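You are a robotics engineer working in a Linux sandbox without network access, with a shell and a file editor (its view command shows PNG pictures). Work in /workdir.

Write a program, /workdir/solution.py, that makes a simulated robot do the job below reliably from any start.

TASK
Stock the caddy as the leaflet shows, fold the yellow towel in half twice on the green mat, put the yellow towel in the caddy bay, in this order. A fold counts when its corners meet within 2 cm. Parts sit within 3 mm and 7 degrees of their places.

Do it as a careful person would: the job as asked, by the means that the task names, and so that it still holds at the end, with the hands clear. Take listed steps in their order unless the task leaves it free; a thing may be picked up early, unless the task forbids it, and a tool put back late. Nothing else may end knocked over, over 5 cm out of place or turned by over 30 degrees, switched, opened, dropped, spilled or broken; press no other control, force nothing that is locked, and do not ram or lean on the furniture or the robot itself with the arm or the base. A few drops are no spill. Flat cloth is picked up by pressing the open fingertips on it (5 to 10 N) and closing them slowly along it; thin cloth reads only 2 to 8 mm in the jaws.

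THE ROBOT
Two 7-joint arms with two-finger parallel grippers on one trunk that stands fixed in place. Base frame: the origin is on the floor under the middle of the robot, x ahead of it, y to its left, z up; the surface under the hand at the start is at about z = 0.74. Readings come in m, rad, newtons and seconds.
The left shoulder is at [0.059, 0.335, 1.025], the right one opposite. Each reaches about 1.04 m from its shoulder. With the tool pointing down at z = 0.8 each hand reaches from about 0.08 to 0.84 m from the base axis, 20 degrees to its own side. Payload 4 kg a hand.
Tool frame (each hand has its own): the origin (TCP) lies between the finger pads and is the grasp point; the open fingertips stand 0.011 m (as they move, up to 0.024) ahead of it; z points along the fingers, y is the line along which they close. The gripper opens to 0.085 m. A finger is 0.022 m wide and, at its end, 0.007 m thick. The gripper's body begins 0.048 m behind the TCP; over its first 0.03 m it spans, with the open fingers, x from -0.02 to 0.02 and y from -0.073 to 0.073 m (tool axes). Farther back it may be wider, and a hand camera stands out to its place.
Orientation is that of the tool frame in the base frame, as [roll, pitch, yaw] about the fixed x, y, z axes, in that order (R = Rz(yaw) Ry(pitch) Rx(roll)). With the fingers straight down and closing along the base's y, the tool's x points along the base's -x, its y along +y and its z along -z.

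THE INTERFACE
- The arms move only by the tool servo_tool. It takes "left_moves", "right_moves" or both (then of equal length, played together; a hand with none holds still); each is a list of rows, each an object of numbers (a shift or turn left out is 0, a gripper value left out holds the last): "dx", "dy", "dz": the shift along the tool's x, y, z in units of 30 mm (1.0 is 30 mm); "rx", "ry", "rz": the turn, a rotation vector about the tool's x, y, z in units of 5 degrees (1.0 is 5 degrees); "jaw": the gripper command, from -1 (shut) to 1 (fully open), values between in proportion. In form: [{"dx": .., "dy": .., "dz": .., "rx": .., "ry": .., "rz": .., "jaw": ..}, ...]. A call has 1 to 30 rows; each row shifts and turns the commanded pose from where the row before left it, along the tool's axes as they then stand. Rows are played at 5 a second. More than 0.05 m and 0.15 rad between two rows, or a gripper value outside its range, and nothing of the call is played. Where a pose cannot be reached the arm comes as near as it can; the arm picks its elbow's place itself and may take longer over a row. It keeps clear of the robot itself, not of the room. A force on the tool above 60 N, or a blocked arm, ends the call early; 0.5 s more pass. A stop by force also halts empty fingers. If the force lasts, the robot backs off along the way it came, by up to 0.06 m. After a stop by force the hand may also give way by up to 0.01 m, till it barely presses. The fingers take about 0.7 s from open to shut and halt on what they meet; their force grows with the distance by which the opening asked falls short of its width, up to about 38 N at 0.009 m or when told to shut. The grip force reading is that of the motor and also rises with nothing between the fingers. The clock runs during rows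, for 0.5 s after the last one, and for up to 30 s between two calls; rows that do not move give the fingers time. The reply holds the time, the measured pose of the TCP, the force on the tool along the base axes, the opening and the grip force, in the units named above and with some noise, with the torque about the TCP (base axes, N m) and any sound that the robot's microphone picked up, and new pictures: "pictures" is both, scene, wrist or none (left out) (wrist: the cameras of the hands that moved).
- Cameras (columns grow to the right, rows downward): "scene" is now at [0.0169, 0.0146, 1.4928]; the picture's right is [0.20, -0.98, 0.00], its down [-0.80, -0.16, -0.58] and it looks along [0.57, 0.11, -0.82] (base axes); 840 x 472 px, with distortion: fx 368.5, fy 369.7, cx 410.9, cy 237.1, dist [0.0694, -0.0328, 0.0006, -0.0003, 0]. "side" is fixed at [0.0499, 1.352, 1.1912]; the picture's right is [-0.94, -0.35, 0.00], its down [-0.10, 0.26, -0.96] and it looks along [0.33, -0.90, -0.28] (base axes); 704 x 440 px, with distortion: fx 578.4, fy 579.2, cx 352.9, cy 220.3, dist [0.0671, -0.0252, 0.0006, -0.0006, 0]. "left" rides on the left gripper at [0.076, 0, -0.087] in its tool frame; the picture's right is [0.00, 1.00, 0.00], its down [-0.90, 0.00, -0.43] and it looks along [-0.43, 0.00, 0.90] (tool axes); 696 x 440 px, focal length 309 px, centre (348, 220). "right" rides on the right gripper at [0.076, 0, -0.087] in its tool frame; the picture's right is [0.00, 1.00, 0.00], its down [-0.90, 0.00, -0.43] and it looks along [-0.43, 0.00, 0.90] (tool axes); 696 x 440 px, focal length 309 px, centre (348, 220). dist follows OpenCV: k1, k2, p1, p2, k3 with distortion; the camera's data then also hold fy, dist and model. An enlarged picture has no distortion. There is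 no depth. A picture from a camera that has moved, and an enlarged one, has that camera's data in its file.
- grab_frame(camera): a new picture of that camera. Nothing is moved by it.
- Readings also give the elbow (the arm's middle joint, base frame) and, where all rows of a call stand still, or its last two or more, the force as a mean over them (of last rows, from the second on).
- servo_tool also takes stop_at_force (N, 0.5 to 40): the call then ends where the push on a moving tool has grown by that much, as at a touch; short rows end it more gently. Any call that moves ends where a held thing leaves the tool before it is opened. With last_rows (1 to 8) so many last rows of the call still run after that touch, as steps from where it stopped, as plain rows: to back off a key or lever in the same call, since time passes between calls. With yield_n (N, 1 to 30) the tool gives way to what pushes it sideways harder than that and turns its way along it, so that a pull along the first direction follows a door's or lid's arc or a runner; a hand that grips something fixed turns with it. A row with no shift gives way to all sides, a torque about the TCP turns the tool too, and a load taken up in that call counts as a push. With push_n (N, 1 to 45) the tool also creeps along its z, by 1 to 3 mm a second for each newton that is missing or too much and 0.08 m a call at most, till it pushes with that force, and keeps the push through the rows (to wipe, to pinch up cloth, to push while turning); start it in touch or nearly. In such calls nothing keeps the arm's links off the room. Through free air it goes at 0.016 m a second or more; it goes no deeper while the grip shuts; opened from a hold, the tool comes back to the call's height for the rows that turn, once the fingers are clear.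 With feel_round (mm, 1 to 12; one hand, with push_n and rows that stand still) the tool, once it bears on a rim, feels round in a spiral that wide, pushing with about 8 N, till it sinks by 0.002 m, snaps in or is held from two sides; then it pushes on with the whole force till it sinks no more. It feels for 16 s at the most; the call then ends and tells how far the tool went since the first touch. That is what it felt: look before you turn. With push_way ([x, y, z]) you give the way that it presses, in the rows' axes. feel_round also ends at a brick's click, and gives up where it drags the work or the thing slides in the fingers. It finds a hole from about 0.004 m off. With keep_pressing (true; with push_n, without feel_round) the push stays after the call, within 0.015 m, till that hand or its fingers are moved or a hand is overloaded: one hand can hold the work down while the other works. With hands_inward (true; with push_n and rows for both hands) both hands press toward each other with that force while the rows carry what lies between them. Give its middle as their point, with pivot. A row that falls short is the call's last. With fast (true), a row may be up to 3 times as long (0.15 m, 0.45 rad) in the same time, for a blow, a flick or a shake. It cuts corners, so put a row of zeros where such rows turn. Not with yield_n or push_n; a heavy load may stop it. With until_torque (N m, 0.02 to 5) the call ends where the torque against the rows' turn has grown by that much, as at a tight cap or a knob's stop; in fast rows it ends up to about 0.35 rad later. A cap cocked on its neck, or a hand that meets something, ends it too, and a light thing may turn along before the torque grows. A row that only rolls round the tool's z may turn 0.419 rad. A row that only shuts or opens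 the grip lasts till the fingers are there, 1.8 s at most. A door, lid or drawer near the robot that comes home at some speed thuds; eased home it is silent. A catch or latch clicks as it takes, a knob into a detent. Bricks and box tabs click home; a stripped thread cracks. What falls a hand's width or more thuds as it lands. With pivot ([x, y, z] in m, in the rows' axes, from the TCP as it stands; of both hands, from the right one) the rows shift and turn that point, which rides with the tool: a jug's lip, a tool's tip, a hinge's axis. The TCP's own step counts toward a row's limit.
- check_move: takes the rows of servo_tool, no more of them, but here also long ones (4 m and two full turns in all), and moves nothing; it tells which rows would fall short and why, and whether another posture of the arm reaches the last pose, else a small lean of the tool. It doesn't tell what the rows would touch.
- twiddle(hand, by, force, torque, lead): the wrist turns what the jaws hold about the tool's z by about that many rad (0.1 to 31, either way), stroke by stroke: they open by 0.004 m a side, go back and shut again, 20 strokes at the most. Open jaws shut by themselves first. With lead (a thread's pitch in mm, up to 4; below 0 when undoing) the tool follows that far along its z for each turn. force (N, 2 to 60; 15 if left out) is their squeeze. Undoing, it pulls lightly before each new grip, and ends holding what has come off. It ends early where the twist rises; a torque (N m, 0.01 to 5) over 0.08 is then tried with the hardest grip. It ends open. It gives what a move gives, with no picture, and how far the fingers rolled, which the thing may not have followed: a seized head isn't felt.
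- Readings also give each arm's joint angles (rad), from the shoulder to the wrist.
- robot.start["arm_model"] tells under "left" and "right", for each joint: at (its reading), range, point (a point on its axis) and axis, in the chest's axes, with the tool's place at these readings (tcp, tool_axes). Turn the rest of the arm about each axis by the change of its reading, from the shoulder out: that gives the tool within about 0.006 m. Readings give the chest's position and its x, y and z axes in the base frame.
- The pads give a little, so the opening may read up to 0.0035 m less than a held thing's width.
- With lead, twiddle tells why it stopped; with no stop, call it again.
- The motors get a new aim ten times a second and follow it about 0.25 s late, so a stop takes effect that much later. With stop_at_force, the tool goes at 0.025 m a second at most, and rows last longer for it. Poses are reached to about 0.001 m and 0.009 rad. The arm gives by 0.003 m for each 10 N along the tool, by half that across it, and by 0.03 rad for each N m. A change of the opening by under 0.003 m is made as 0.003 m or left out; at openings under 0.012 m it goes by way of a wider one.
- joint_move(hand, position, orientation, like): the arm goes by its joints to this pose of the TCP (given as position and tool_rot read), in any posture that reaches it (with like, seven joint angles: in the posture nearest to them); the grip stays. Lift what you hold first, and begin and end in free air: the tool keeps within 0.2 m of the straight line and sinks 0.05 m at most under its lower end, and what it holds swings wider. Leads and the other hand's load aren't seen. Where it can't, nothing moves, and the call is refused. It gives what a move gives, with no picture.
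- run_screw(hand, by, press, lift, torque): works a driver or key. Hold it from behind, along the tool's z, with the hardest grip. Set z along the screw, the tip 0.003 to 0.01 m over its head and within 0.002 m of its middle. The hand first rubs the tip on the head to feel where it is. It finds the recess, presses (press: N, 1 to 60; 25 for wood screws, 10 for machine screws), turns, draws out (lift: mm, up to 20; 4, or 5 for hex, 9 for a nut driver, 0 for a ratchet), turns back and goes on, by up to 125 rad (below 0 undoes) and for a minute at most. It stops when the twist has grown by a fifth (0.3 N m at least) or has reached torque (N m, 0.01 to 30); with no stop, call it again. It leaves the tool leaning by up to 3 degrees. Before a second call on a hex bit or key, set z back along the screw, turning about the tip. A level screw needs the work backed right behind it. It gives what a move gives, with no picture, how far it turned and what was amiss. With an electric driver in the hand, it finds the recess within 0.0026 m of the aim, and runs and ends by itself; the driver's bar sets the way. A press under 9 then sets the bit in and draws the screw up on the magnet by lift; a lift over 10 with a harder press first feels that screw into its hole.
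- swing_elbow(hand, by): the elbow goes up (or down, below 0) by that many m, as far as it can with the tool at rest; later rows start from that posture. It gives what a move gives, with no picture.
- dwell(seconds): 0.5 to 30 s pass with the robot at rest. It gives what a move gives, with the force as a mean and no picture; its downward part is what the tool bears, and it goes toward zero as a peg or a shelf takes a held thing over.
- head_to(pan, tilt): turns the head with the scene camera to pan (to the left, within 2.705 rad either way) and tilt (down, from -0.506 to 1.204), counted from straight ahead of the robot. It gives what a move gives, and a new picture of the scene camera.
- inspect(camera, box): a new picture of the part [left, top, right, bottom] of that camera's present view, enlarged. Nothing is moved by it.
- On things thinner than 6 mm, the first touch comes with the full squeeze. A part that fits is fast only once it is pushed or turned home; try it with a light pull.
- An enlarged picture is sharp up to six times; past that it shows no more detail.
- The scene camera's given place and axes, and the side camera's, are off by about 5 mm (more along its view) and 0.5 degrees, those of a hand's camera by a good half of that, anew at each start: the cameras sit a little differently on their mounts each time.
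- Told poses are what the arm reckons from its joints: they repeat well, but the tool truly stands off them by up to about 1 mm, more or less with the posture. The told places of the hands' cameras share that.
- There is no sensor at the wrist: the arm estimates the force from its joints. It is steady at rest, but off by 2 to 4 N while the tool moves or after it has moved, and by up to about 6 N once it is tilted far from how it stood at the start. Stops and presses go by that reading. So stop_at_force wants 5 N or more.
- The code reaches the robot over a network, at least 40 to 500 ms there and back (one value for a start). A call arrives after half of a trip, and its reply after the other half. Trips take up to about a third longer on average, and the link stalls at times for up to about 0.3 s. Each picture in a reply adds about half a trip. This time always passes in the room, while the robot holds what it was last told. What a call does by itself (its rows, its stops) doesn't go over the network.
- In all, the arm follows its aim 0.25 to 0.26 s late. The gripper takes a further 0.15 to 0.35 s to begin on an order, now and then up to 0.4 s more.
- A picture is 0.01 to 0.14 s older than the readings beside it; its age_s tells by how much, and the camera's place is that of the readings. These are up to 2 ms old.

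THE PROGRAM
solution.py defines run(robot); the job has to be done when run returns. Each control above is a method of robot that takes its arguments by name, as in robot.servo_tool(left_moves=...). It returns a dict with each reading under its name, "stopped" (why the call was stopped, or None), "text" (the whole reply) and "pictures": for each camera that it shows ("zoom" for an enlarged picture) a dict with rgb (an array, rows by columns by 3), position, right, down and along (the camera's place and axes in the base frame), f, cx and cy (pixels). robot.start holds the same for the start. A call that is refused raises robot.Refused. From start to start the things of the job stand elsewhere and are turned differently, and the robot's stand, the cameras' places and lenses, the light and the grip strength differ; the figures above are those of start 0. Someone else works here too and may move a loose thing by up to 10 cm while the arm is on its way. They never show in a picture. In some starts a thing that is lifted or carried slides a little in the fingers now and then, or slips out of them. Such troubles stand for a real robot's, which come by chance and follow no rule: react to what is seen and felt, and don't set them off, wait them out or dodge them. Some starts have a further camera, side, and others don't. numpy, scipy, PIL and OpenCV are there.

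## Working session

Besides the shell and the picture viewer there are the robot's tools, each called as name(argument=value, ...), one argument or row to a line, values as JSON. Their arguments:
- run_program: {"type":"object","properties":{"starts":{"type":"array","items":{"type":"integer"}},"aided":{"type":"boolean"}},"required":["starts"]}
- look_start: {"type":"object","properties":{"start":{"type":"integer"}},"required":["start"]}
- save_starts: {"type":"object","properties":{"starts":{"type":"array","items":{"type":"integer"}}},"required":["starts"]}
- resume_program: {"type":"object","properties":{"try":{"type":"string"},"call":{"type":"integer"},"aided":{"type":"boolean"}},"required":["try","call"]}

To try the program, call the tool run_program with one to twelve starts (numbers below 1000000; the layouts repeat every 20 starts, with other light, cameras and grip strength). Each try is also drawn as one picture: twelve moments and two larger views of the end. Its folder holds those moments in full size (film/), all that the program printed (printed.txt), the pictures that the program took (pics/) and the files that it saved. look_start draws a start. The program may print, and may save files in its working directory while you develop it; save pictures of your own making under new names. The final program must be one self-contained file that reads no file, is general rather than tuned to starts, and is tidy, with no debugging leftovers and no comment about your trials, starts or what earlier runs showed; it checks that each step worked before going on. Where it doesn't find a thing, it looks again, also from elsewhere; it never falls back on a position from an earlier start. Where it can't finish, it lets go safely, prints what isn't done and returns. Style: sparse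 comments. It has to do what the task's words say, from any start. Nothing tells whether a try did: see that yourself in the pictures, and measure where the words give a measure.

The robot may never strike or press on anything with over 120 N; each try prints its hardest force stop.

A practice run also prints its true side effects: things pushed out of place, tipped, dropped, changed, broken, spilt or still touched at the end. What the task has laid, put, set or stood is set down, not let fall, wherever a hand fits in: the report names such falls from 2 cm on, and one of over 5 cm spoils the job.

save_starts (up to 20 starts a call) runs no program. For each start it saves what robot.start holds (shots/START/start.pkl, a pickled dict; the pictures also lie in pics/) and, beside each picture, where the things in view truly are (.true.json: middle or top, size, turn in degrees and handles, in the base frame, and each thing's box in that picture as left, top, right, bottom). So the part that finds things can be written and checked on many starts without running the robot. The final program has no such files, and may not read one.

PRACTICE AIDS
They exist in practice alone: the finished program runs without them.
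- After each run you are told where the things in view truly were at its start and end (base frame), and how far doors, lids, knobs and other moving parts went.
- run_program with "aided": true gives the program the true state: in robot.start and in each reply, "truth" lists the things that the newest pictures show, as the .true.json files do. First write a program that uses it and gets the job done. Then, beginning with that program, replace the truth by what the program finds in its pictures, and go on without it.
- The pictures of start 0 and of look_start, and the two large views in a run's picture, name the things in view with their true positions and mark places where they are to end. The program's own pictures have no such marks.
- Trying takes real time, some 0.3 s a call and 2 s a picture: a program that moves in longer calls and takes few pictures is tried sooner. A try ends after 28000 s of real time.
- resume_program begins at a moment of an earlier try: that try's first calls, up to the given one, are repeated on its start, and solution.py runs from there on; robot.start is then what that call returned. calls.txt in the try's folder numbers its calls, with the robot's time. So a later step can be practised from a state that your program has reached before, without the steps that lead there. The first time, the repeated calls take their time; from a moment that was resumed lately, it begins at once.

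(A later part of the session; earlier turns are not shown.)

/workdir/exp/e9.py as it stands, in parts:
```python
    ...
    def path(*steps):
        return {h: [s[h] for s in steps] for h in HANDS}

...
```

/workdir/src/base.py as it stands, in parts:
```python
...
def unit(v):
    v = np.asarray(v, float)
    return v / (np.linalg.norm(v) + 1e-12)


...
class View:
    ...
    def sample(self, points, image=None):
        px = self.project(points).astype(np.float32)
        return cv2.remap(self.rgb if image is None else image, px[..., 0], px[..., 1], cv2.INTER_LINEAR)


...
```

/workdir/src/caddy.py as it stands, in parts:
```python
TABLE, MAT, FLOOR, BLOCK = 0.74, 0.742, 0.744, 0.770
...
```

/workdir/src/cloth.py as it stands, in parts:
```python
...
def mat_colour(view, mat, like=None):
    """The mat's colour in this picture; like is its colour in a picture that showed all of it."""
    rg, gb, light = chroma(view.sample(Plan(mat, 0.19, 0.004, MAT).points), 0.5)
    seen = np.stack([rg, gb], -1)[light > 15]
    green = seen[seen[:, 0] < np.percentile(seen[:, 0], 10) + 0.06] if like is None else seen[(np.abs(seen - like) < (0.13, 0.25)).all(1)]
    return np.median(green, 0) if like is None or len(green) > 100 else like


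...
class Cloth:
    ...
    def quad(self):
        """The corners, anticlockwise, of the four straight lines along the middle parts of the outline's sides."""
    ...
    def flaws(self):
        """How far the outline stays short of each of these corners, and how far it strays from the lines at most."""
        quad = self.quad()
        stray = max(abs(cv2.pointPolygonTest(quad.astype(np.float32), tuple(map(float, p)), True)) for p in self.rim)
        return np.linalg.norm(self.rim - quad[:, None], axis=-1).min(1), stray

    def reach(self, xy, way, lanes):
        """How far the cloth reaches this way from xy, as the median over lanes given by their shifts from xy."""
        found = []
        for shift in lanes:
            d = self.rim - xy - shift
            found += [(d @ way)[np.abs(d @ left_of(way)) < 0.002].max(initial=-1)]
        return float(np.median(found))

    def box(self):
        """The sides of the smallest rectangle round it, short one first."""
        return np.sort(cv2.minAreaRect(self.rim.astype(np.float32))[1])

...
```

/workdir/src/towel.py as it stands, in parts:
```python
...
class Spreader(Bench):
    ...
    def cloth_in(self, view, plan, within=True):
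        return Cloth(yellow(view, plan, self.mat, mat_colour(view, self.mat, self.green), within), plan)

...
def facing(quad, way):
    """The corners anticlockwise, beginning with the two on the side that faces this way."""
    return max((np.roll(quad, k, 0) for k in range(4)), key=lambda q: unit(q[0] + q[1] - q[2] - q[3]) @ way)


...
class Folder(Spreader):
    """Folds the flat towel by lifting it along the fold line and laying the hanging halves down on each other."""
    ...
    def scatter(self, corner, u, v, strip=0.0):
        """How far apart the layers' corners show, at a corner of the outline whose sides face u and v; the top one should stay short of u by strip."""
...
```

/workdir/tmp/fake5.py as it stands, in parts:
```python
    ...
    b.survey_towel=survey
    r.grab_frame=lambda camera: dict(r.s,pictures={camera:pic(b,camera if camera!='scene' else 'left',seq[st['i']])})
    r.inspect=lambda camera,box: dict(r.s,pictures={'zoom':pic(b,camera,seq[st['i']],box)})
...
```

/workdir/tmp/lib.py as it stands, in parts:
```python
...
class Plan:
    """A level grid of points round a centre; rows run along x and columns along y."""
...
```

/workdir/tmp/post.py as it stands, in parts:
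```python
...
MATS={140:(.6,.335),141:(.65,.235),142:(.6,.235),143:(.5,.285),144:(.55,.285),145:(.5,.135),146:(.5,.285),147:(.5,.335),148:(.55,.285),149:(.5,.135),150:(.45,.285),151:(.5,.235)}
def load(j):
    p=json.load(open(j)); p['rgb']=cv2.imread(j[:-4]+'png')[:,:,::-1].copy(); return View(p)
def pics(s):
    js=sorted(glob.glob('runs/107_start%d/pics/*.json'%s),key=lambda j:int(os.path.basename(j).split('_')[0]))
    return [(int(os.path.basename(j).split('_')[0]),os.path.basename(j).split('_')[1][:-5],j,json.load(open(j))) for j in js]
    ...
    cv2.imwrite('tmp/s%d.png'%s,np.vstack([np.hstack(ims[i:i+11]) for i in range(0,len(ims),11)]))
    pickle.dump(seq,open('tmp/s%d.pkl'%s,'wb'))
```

View /workdir/tmp/m.png

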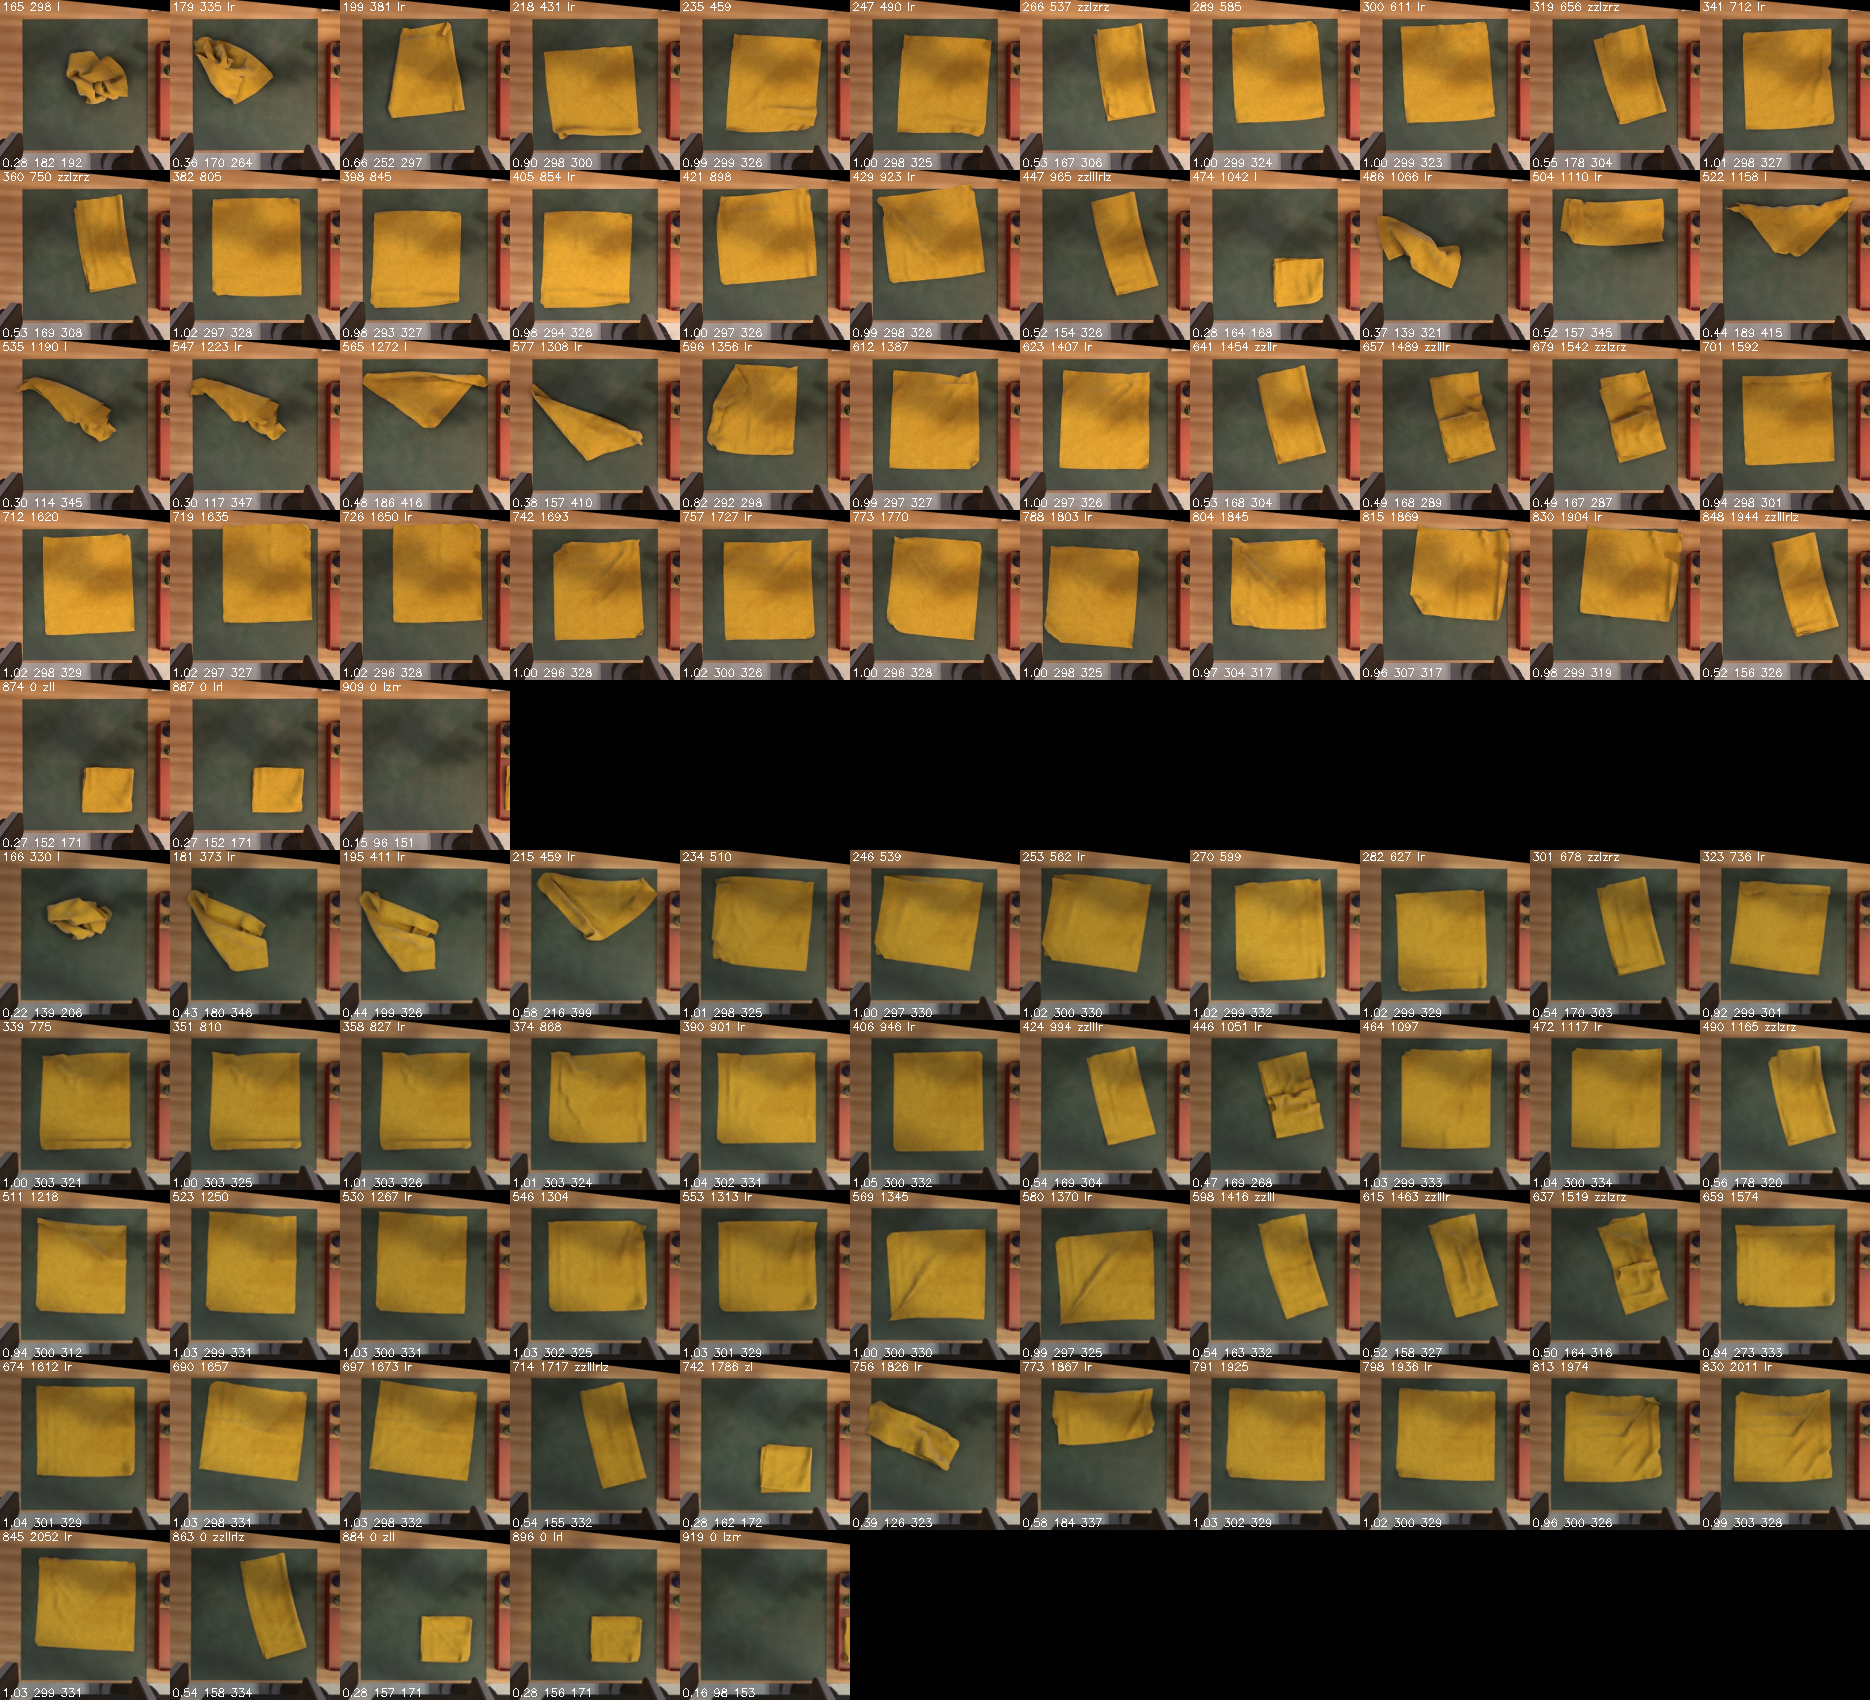

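View /workdir/tmp/m2.png

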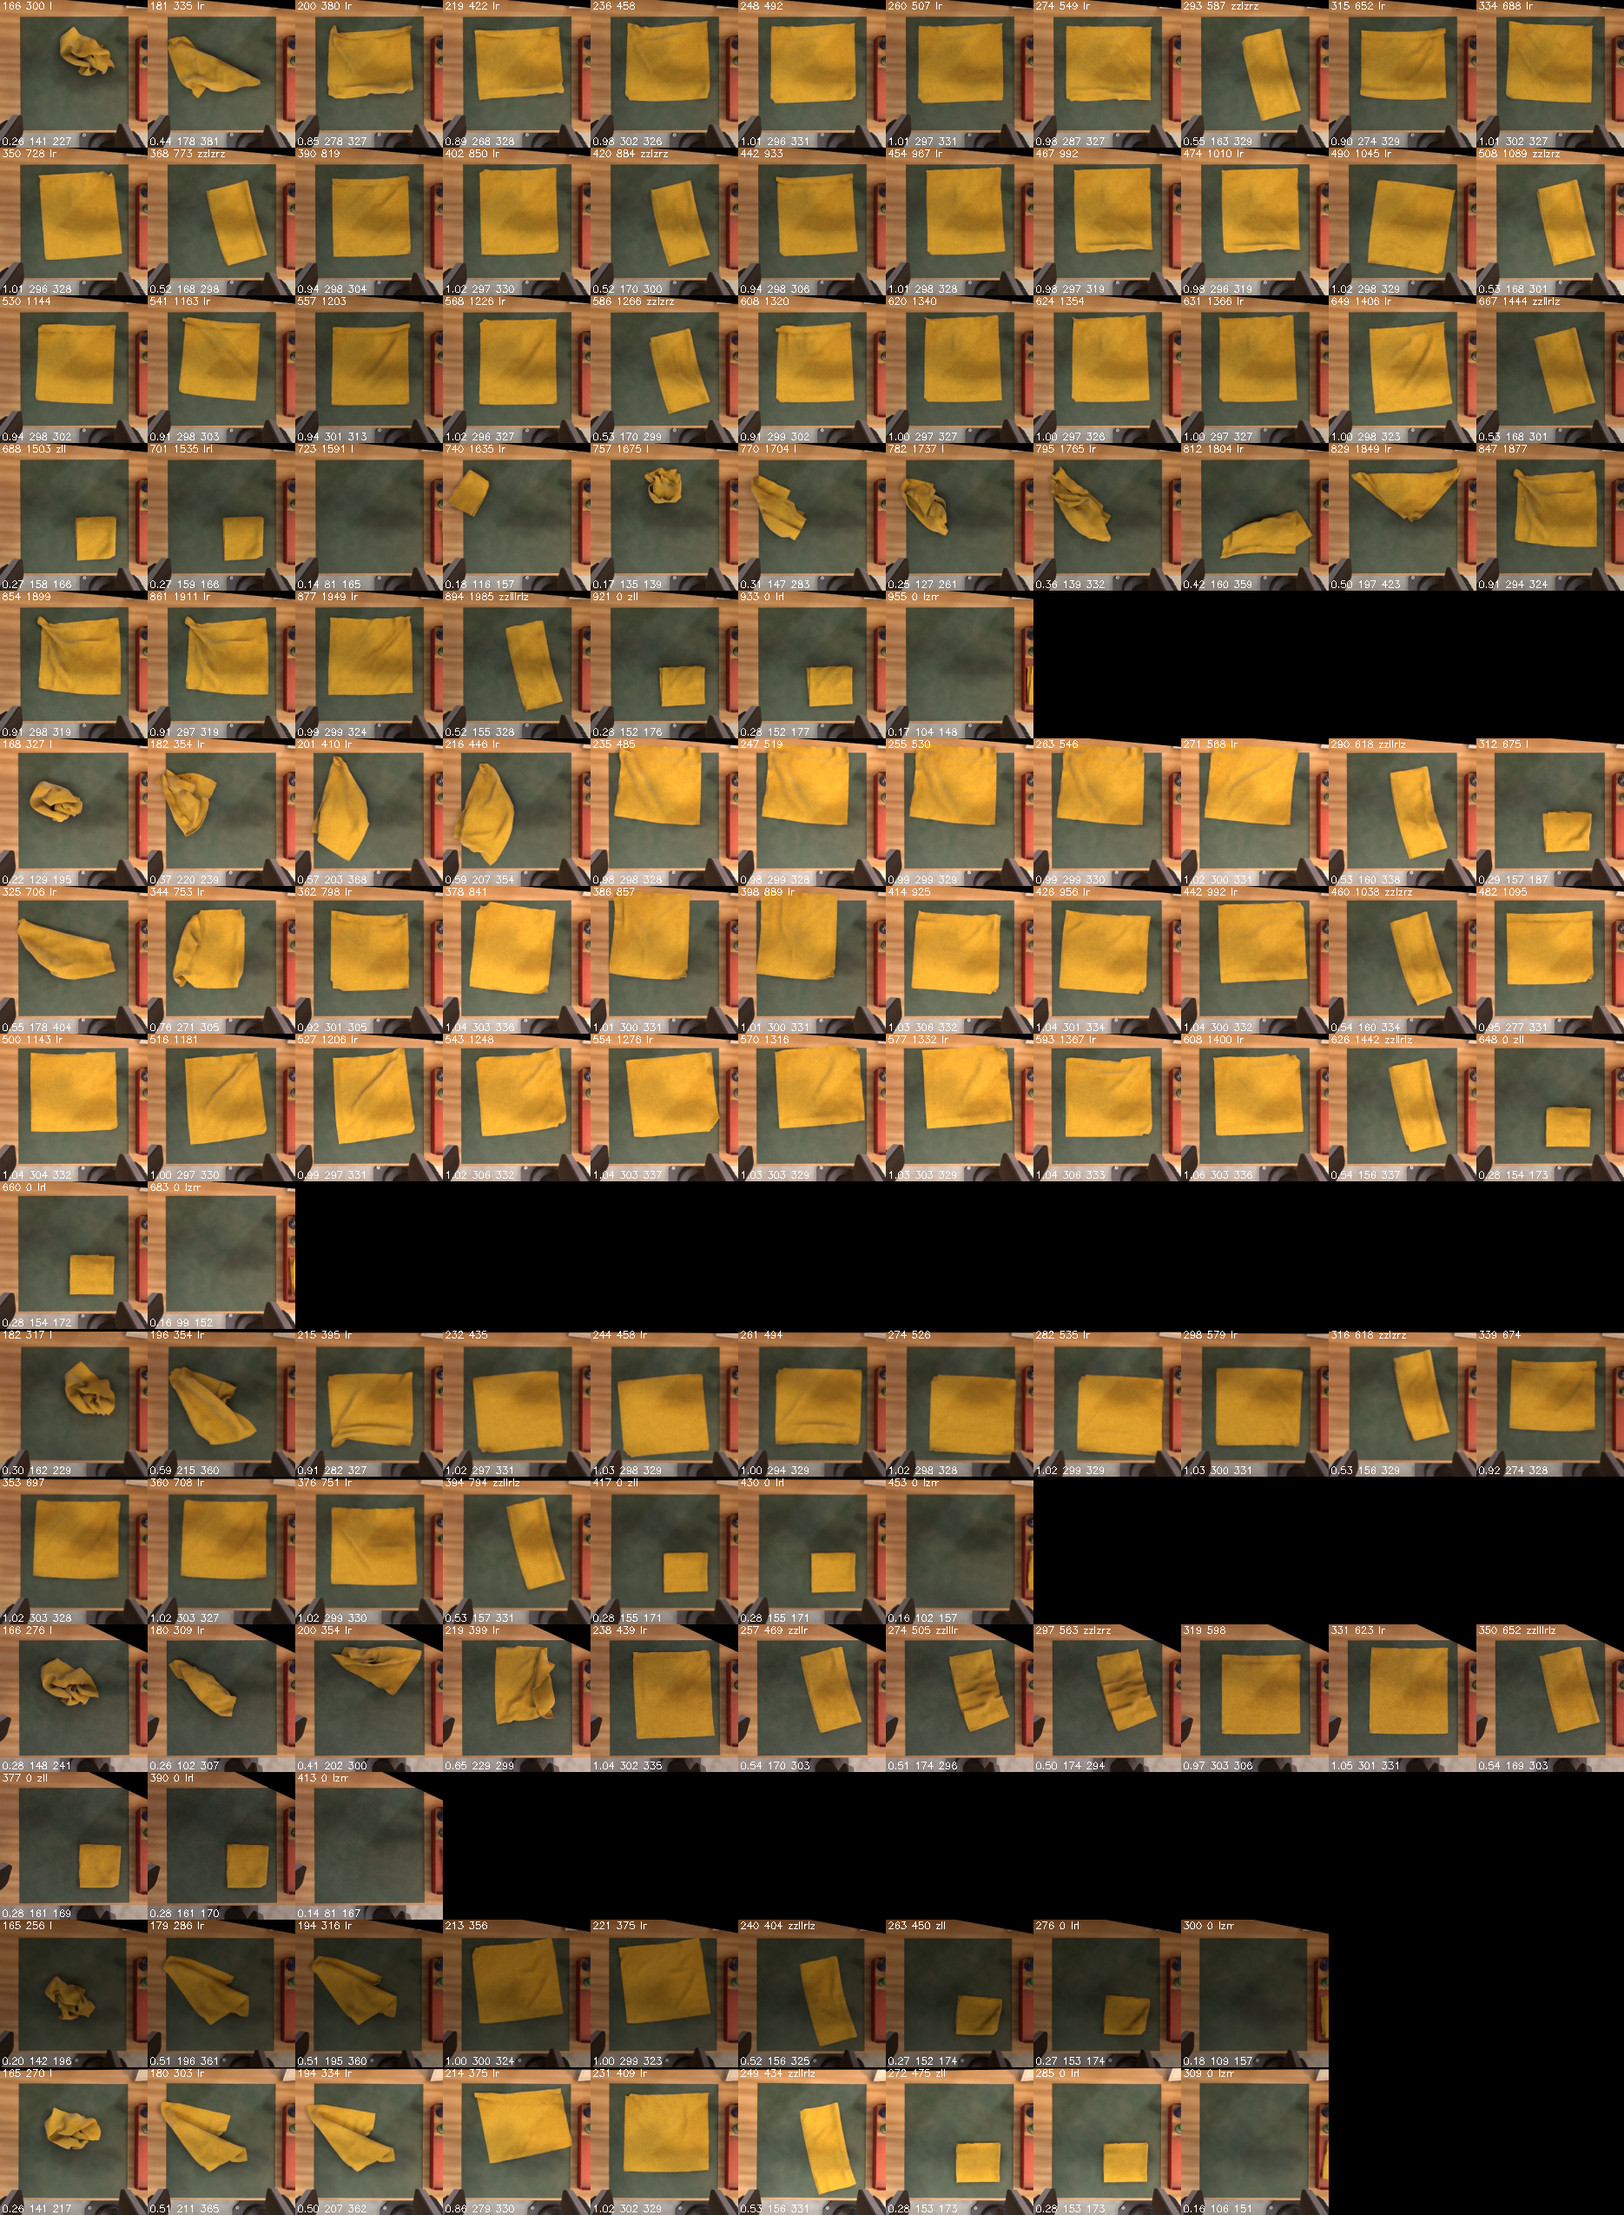

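```bash
cd /workdir; cat > tmp/post2.py <<'E'
import sys; sys.path.insert(0,'/workdir/tmp')
from post import *
ims=[]
for s,true in ((140,5),(142,21),(143,13),(144,12),(146,10),(147,7),(148,20),(149,17),(150,6)):
    P=pics(s); mat=np.array(MATS[s]); seq=pickle.load(open('tmp/s%d.pkl'%s,'rb'))
    depth=seq[-4][3][1]/2000-0.001
    kz=[k for k,p in enumerate(P) if p[1]=='zoom']
    for tag,k in (('mat',kz[-2]),('bay',kz[-1])):
        v,z=load(P[k-1][2]),load(P[k][2])
        b=Folder.__new__(Folder); b.mat=mat; b.green=mat_colour(load([p for p in P if p[0]==seq[-1][0]][0][2]),mat); b.view=v; b.depth=depth; b.unfoldings=0
        b.mount={'left':np.zeros(6)}; b.note=lambda r:r
        class R: inspect=staticmethod(lambda camera,box:{'pictures':{'zoom':dict(P[k][3],rgb=z.rgb)}})
        b.robot=R
        cloth=b.cloth_in(v,Plan(mat+(-0.081,-0.345),0.2,0.001,MAT+0.006) if tag=='bay' else Plan(mat,0.36,0.0015,MAT+0.003))
        a,b_,c,d=facing(cloth.quad(),Y); out,side=unit(a+b_-c-d),unit(a+d-b_-c)
        span=lambda way,lanes: sum(cloth.reach(cloth.centre,s*way,lanes) for s in (1,-1)); lanes=np.linspace(0.04,0.06,5)
        flare=span(side,np.outer(lanes,out))-span(side,np.outer(lanes,-out)); ex=span(out,np.outer(lanes,side))-depth-0.005
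        print(s,true,tag,np.round(cloth.box()*1000),'stray %.1f scatter %.1f flare %.1f excess %.1f'%(1000*cloth.flaws()[1],1000*b.scatter(a,out,side),1000*flare,1000*ex))
        im=z.sample(Plan(a-0.025*(out+side),0.05,0.0005,MAT+0.006).points)[::-1,::-1,::-1].copy(); cv2.putText(im,'%d %s %d'%(s,tag,true),(2,12),0,0.45,(255,255,255),1); ims.append(im)
m=np.vstack([np.hstack(ims[0::2]),np.hstack(ims[1::2])])
P=pics(145)[-18:]
row=[cv2.putText(cv2.resize(cv2.imread(p[2][:-4]+'png'),(201,127),interpolation=cv2.INTER_AREA),'%d %s'%p[:2],(2,12),0,0.45,(255,255,255),1) for p in P]
cv2.imwrite('tmp/m.png',np.vstack([m,np.hstack(row[:9]),np.hstack(row[9:])]))
E
python3 tmp/post2.py; tail -75 runs/107_start145/calls.txt | awk '{printf "%s:%s:%s ", $1,$2,substr($4,1,2)}'; echo; for s in 145 146 151 141; do grep -c joint_move runs/107_start$s/calls.txt; done; grep joint_move runs/107_start145/calls.txt | tail -8; ls runs/107_start145/film
```

```text
140 5 mat [154. 172.] stray 4.1 scatter 7.9 flare -1.3 excess 2.8
140 5 bay [150. 166.] stray 3.1 scatter 4.1 flare 0.9 excess -5.6
142 21 mat [153. 174.] stray 6.8 scatter 6.6 flare 8.1 excess 5.5
142 21 bay [161. 167.] stray 9.9 scatter 16.4 flare 13.1 excess -0.8
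143 13 mat [153. 171.] stray 4.3 scatter 10.8 flare 1.7 excess -2.4
143 13 bay [148. 167.] stray 3.8 scatter 10.6 flare -2.7 excess -2.4
144 12 mat [155. 172.] stray 4.5 scatter 4.2 flare 1.5 excess -3.1
144 12 bay [156. 170.] stray 4.8 scatter 9.8 flare 5.0 excess -5.9
146 10 mat [155. 173.] stray 4.0 scatter 3.9 flare 0.2 excess 1.5
146 10 bay [152. 173.] stray 6.2 scatter 10.6 flare 1.9 excess 2.3
147 7 mat [156. 172.] stray 3.5 scatter 3.9 flare 2.5 excess 2.3
147 7 bay [152. 171.] stray 3.2 scatter 5.9 flare 4.2 excess -1.8
148 20 mat [152. 177.] stray 6.0 scatter 12.8 flare 0.3 excess 5.6
148 20 bay [152. 171.] stray 6.6 scatter 9.6 flare 2.1 excess 1.6
149 17 mat [162. 169.] stray 8.7 scatter 12.6 flare 3.6 excess 4.6
149 17 bay [161. 169.] stray 4.5 scatter 7.6 flare 10.7 excess 2.6
150 6 mat [157. 171.] stray 7.0 scatter 1.6 flare -1.8 excess -2.5
150 6 bay [153. 168.] stray 6.9 scatter 1.9 flare -1.1 excess -4.3
1547:3473.5:se 1548:3473.7:gr 1549:3477.7:se 1550:3477.8:gr 1551:3478.2:gr 1552:3480.0:se 1553:3482.5:se 1554:3486.2:se 1555:3488.7:se 1556:3490.0:se 1557:3492.9:se 1558:3493.1:gr 1559:3498.2:se 1560:3498.4:gr 1561:3498.7:gr 1562:3500.5:se 1563:3503.0:se 1564:3506.4:se 1565:3509.5:se 1566:3511.5:se 1567:3513.4:se 1568:3515.1:se 1569:3516.8:se 1570:3519.1:se 1571:3520.4:se 1572:3521.7:se 1573:3524.9:se 1574:3525.2:gr 1575:3529.4:se 1576:3529.6:gr 1577:3530.0:gr 1578:3531.6:se 1579:3534.8:se 1580:3537.8:se 1581:3540.7:se 1582:3542.6:se 1583:3544.4:se 1584:3546.3:se 1585:3547.8:se 1586:3550.3:se 1587:3551.6:se 1588:3553.6:se 1589:3556.7:se 1590:3556.9:gr 1591:3562.0:se 1592:3562.3:gr 1593:3562.6:gr 1594:3564.4:se 1595:3567.7:se 1596:3571.9:se 1597:3575.0:se 1598:3576.8:se 1599:3578.7:se 1600:3582.3:se 1601:3583.8:se 1602:3586.1:se 1603:3587.4:se 1604:3588.8:se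 1605:3592.3:se 1606:3592.6:gr 1607:3596.9:se 1608:3597.1:gr 1609:3597.4:gr 1610:3599.2:se 1611:3601.7:se 1612:3604.6:se 1613:3606.7:se 1614:3608.7:se 1615:3610.5:se 1616:3612.5:se 1617:3614.0:se 1618:3616.5:se 1619:3618.0:se 1620:3619.3:se 1621:3620.6:se 
1
3
6
0
902 2007.0 s joint_move
00_0s.png
01_75s.png
02_161s.png
03_327s.png
04_644s.png
05_892s.png
06_1222s.png
07_1675s.png
08_2293s.png
09_2677s.png
10_3127s.png
11_3621s.png
```

View /workdir/tmp/m.png

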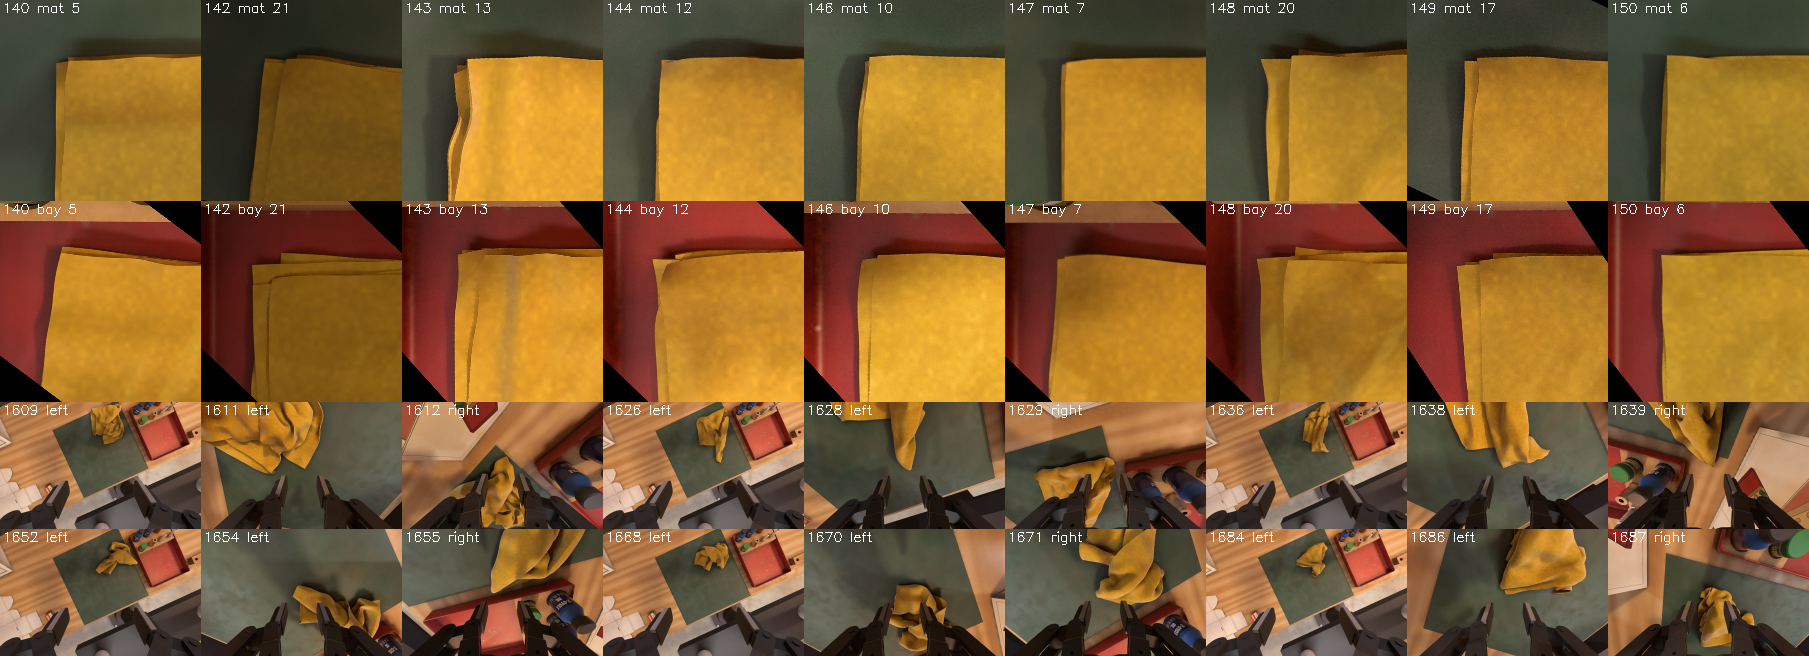

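View /workdir/runs/107_start145/film.png

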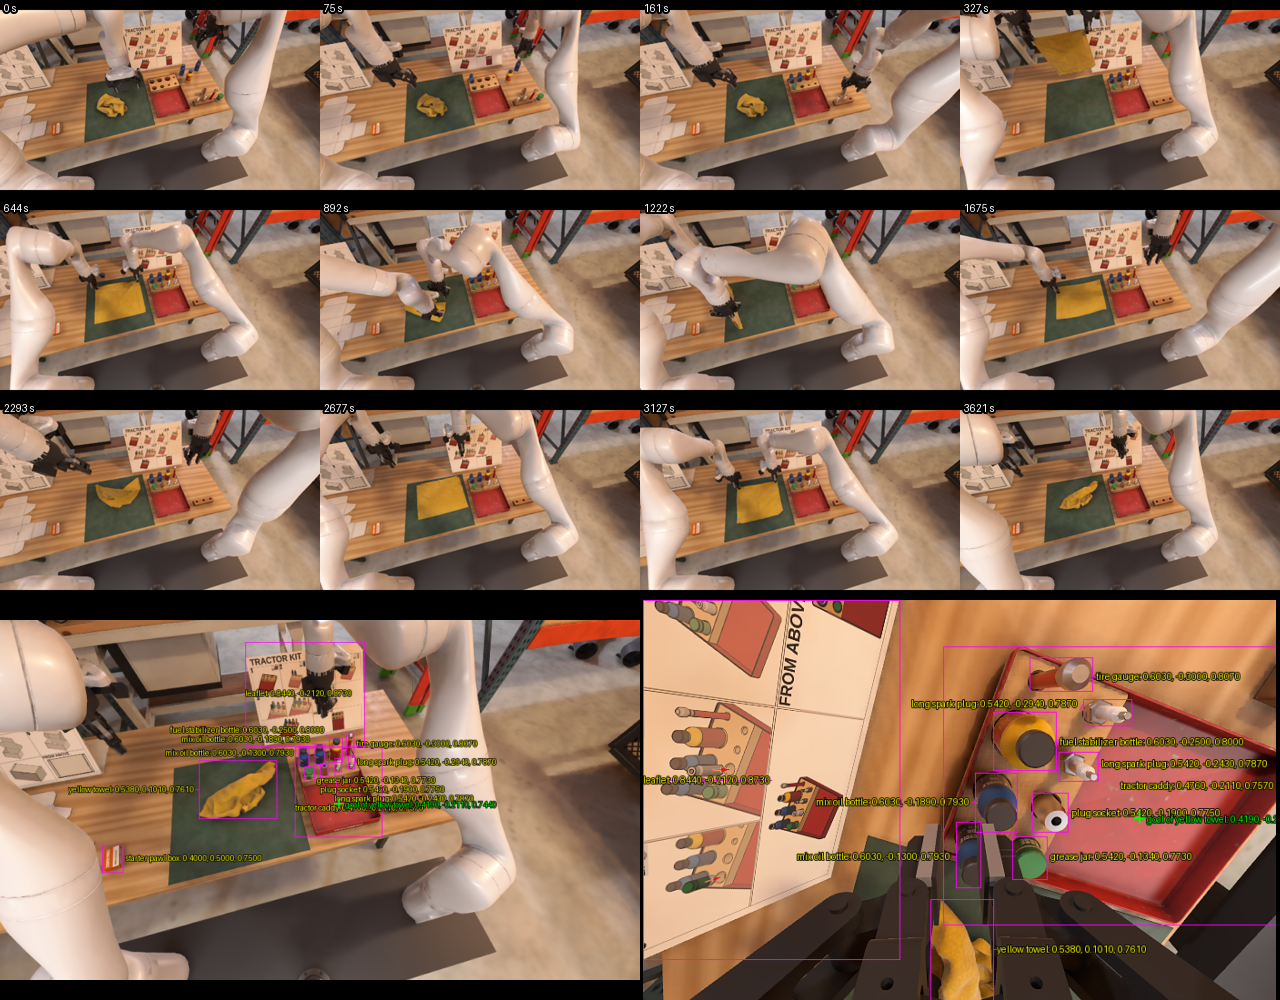

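```bash
cd /workdir; python3 - <<'E'
import sys; sys.path.insert(0,'tmp')
def show(s,lo,hi):
    L=[l.split() for l in open('runs/107_start%d/calls.txt'%s) if l[0].isdigit()]
    out=''
    for a,b in zip(L,L[1:]):
        if lo<float(b[1])<hi:
            out+=('\n%s@%s '%(b[0],b[1]) if b[3]=='grab_frame' and a[3]=='servo_tool' and 0 else '')+({'grab_frame':'G ','inspect':'Z ','joint_move':'J '}.get(b[3]) or '%.1f '%(float(b[1])-float(a[1])))
    import re
    print(s,re.sub(r'G ([0-9.]+ (?:[0-9.]+ )?G G)',r'G\n  \1',out))
show(145,250,380); show(145,3200,3500); show(141,290,545)
E
ls runs/107_start145; cat runs/107_start145/printed.txt | head; grep -h ">" runs/103_start*/log.txt | cut -c9- | sed 's/^[0-9. ]*//' | cut -c1-110 | sed 's/[0-9.-]\+/N/g' | sort | uniq -c | sort -rn | head -12
```

```text
145 2.1 1.7 3.1 G
  5.5 G G 1.8 2.5 2.9 3.5 3.1 5.0 1.0 3.9 6.2 1.5 2.4 1.8 4.4 G
  4.0 G G 1.9 3.1 2.9 3.6 2.5 1.6 0.9 4.2 6.1 1.5 2.3 2.5 4.3 G
  4.9 G G 2.0 3.0 2.9 3.5 1.6 2.0 5.6 1.5 2.5 1.7 3.7 G 
145 3.5 0.9 1.9 6.5 1.5 3.0 1.9 3.3 G 4.3 1.3 3.5 1.3 6.4 1.3 3.5 1.3 2.0 3.7 G
  4.2 G G 2.1 2.5 3.0 3.2 4.0 1.3 6.7 2.3 1.5 2.1 1.7 1.3 3.2 G
  4.2 G G 2.4 2.5 3.0 3.8 3.9 4.3 5.9 1.5 2.1 1.7 1.3 3.9 G
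  4.9 G G 1.8 2.5 3.7 3.3 3.1 1.9 3.9 2.3 2.0 1.5 1.3 3.7 G
  4.3 G G 2.2 2.5 3.4 3.2 2.1 2.1 2.0 1.5 2.5 1.3 1.4 3.9 G
  6.7 G G 1.8 2.5 3.6 3.2 3.1 2.3 6.7 1.9 1.5 2.1 1.7 1.3 3.7 G
  4.2 G G 1.8 2.5 3.7 2.2 2.6 2.0 1.9 1.5 2.3 1.3 1.3 2.6 G
  4.0 G G 1.8 2.5 3.7 2.5 1.3 2.9 G
  5.1 G G 
141 2.5 2.9 3.6 3.3 2.9 0.9 1.4 6.0 1.5 2.3 1.8 4.0 G
  5.0 G G 1.8 2.5 3.0 1.1 2.2 2.2 1.7 1.4 3.3 G
  3.7 G G 1.7 2.5 3.4 3.7 3.1 1.9 0.9 3.9 5.7 1.5 2.3 2.4 2.3 G
  5.9 G G 1.8 2.5 2.9 4.9 3.2 3.6 1.0 4.0 6.4 1.5 2.3 2.4 4.5 G
  3.8 G G 2.5 2.4 2.9 3.6 3.3 2.3 0.9 3.9 6.1 1.4 2.3 2.4 3.9 G
  4.5 G G 1.6 2.5 2.8 1.0 1.5 2.3 1.7 1.4 3.1 G
  5.3 G G 1.7 2.5 3.6 3.5 1.4 2.2 2.9 1.8 1.5 3.3 1.7 2.0 1.3 1.3 4.1 G 2.0 
calls.txt
film
film.png
pics
printed.txt
solution.py
Not done: folding the towel and putting it in the bay, the last check (the towel would not fold).
     31 stopped in row N (left hand): the force on the tool changed by as much as was asked
     30 stopped in row N (right hand): the force on the tool changed by as much as was asked
     11 stopped in row N (left hand): the held thing left the tool
      2 stopped in row N (right hand): the held thing left the tool
```

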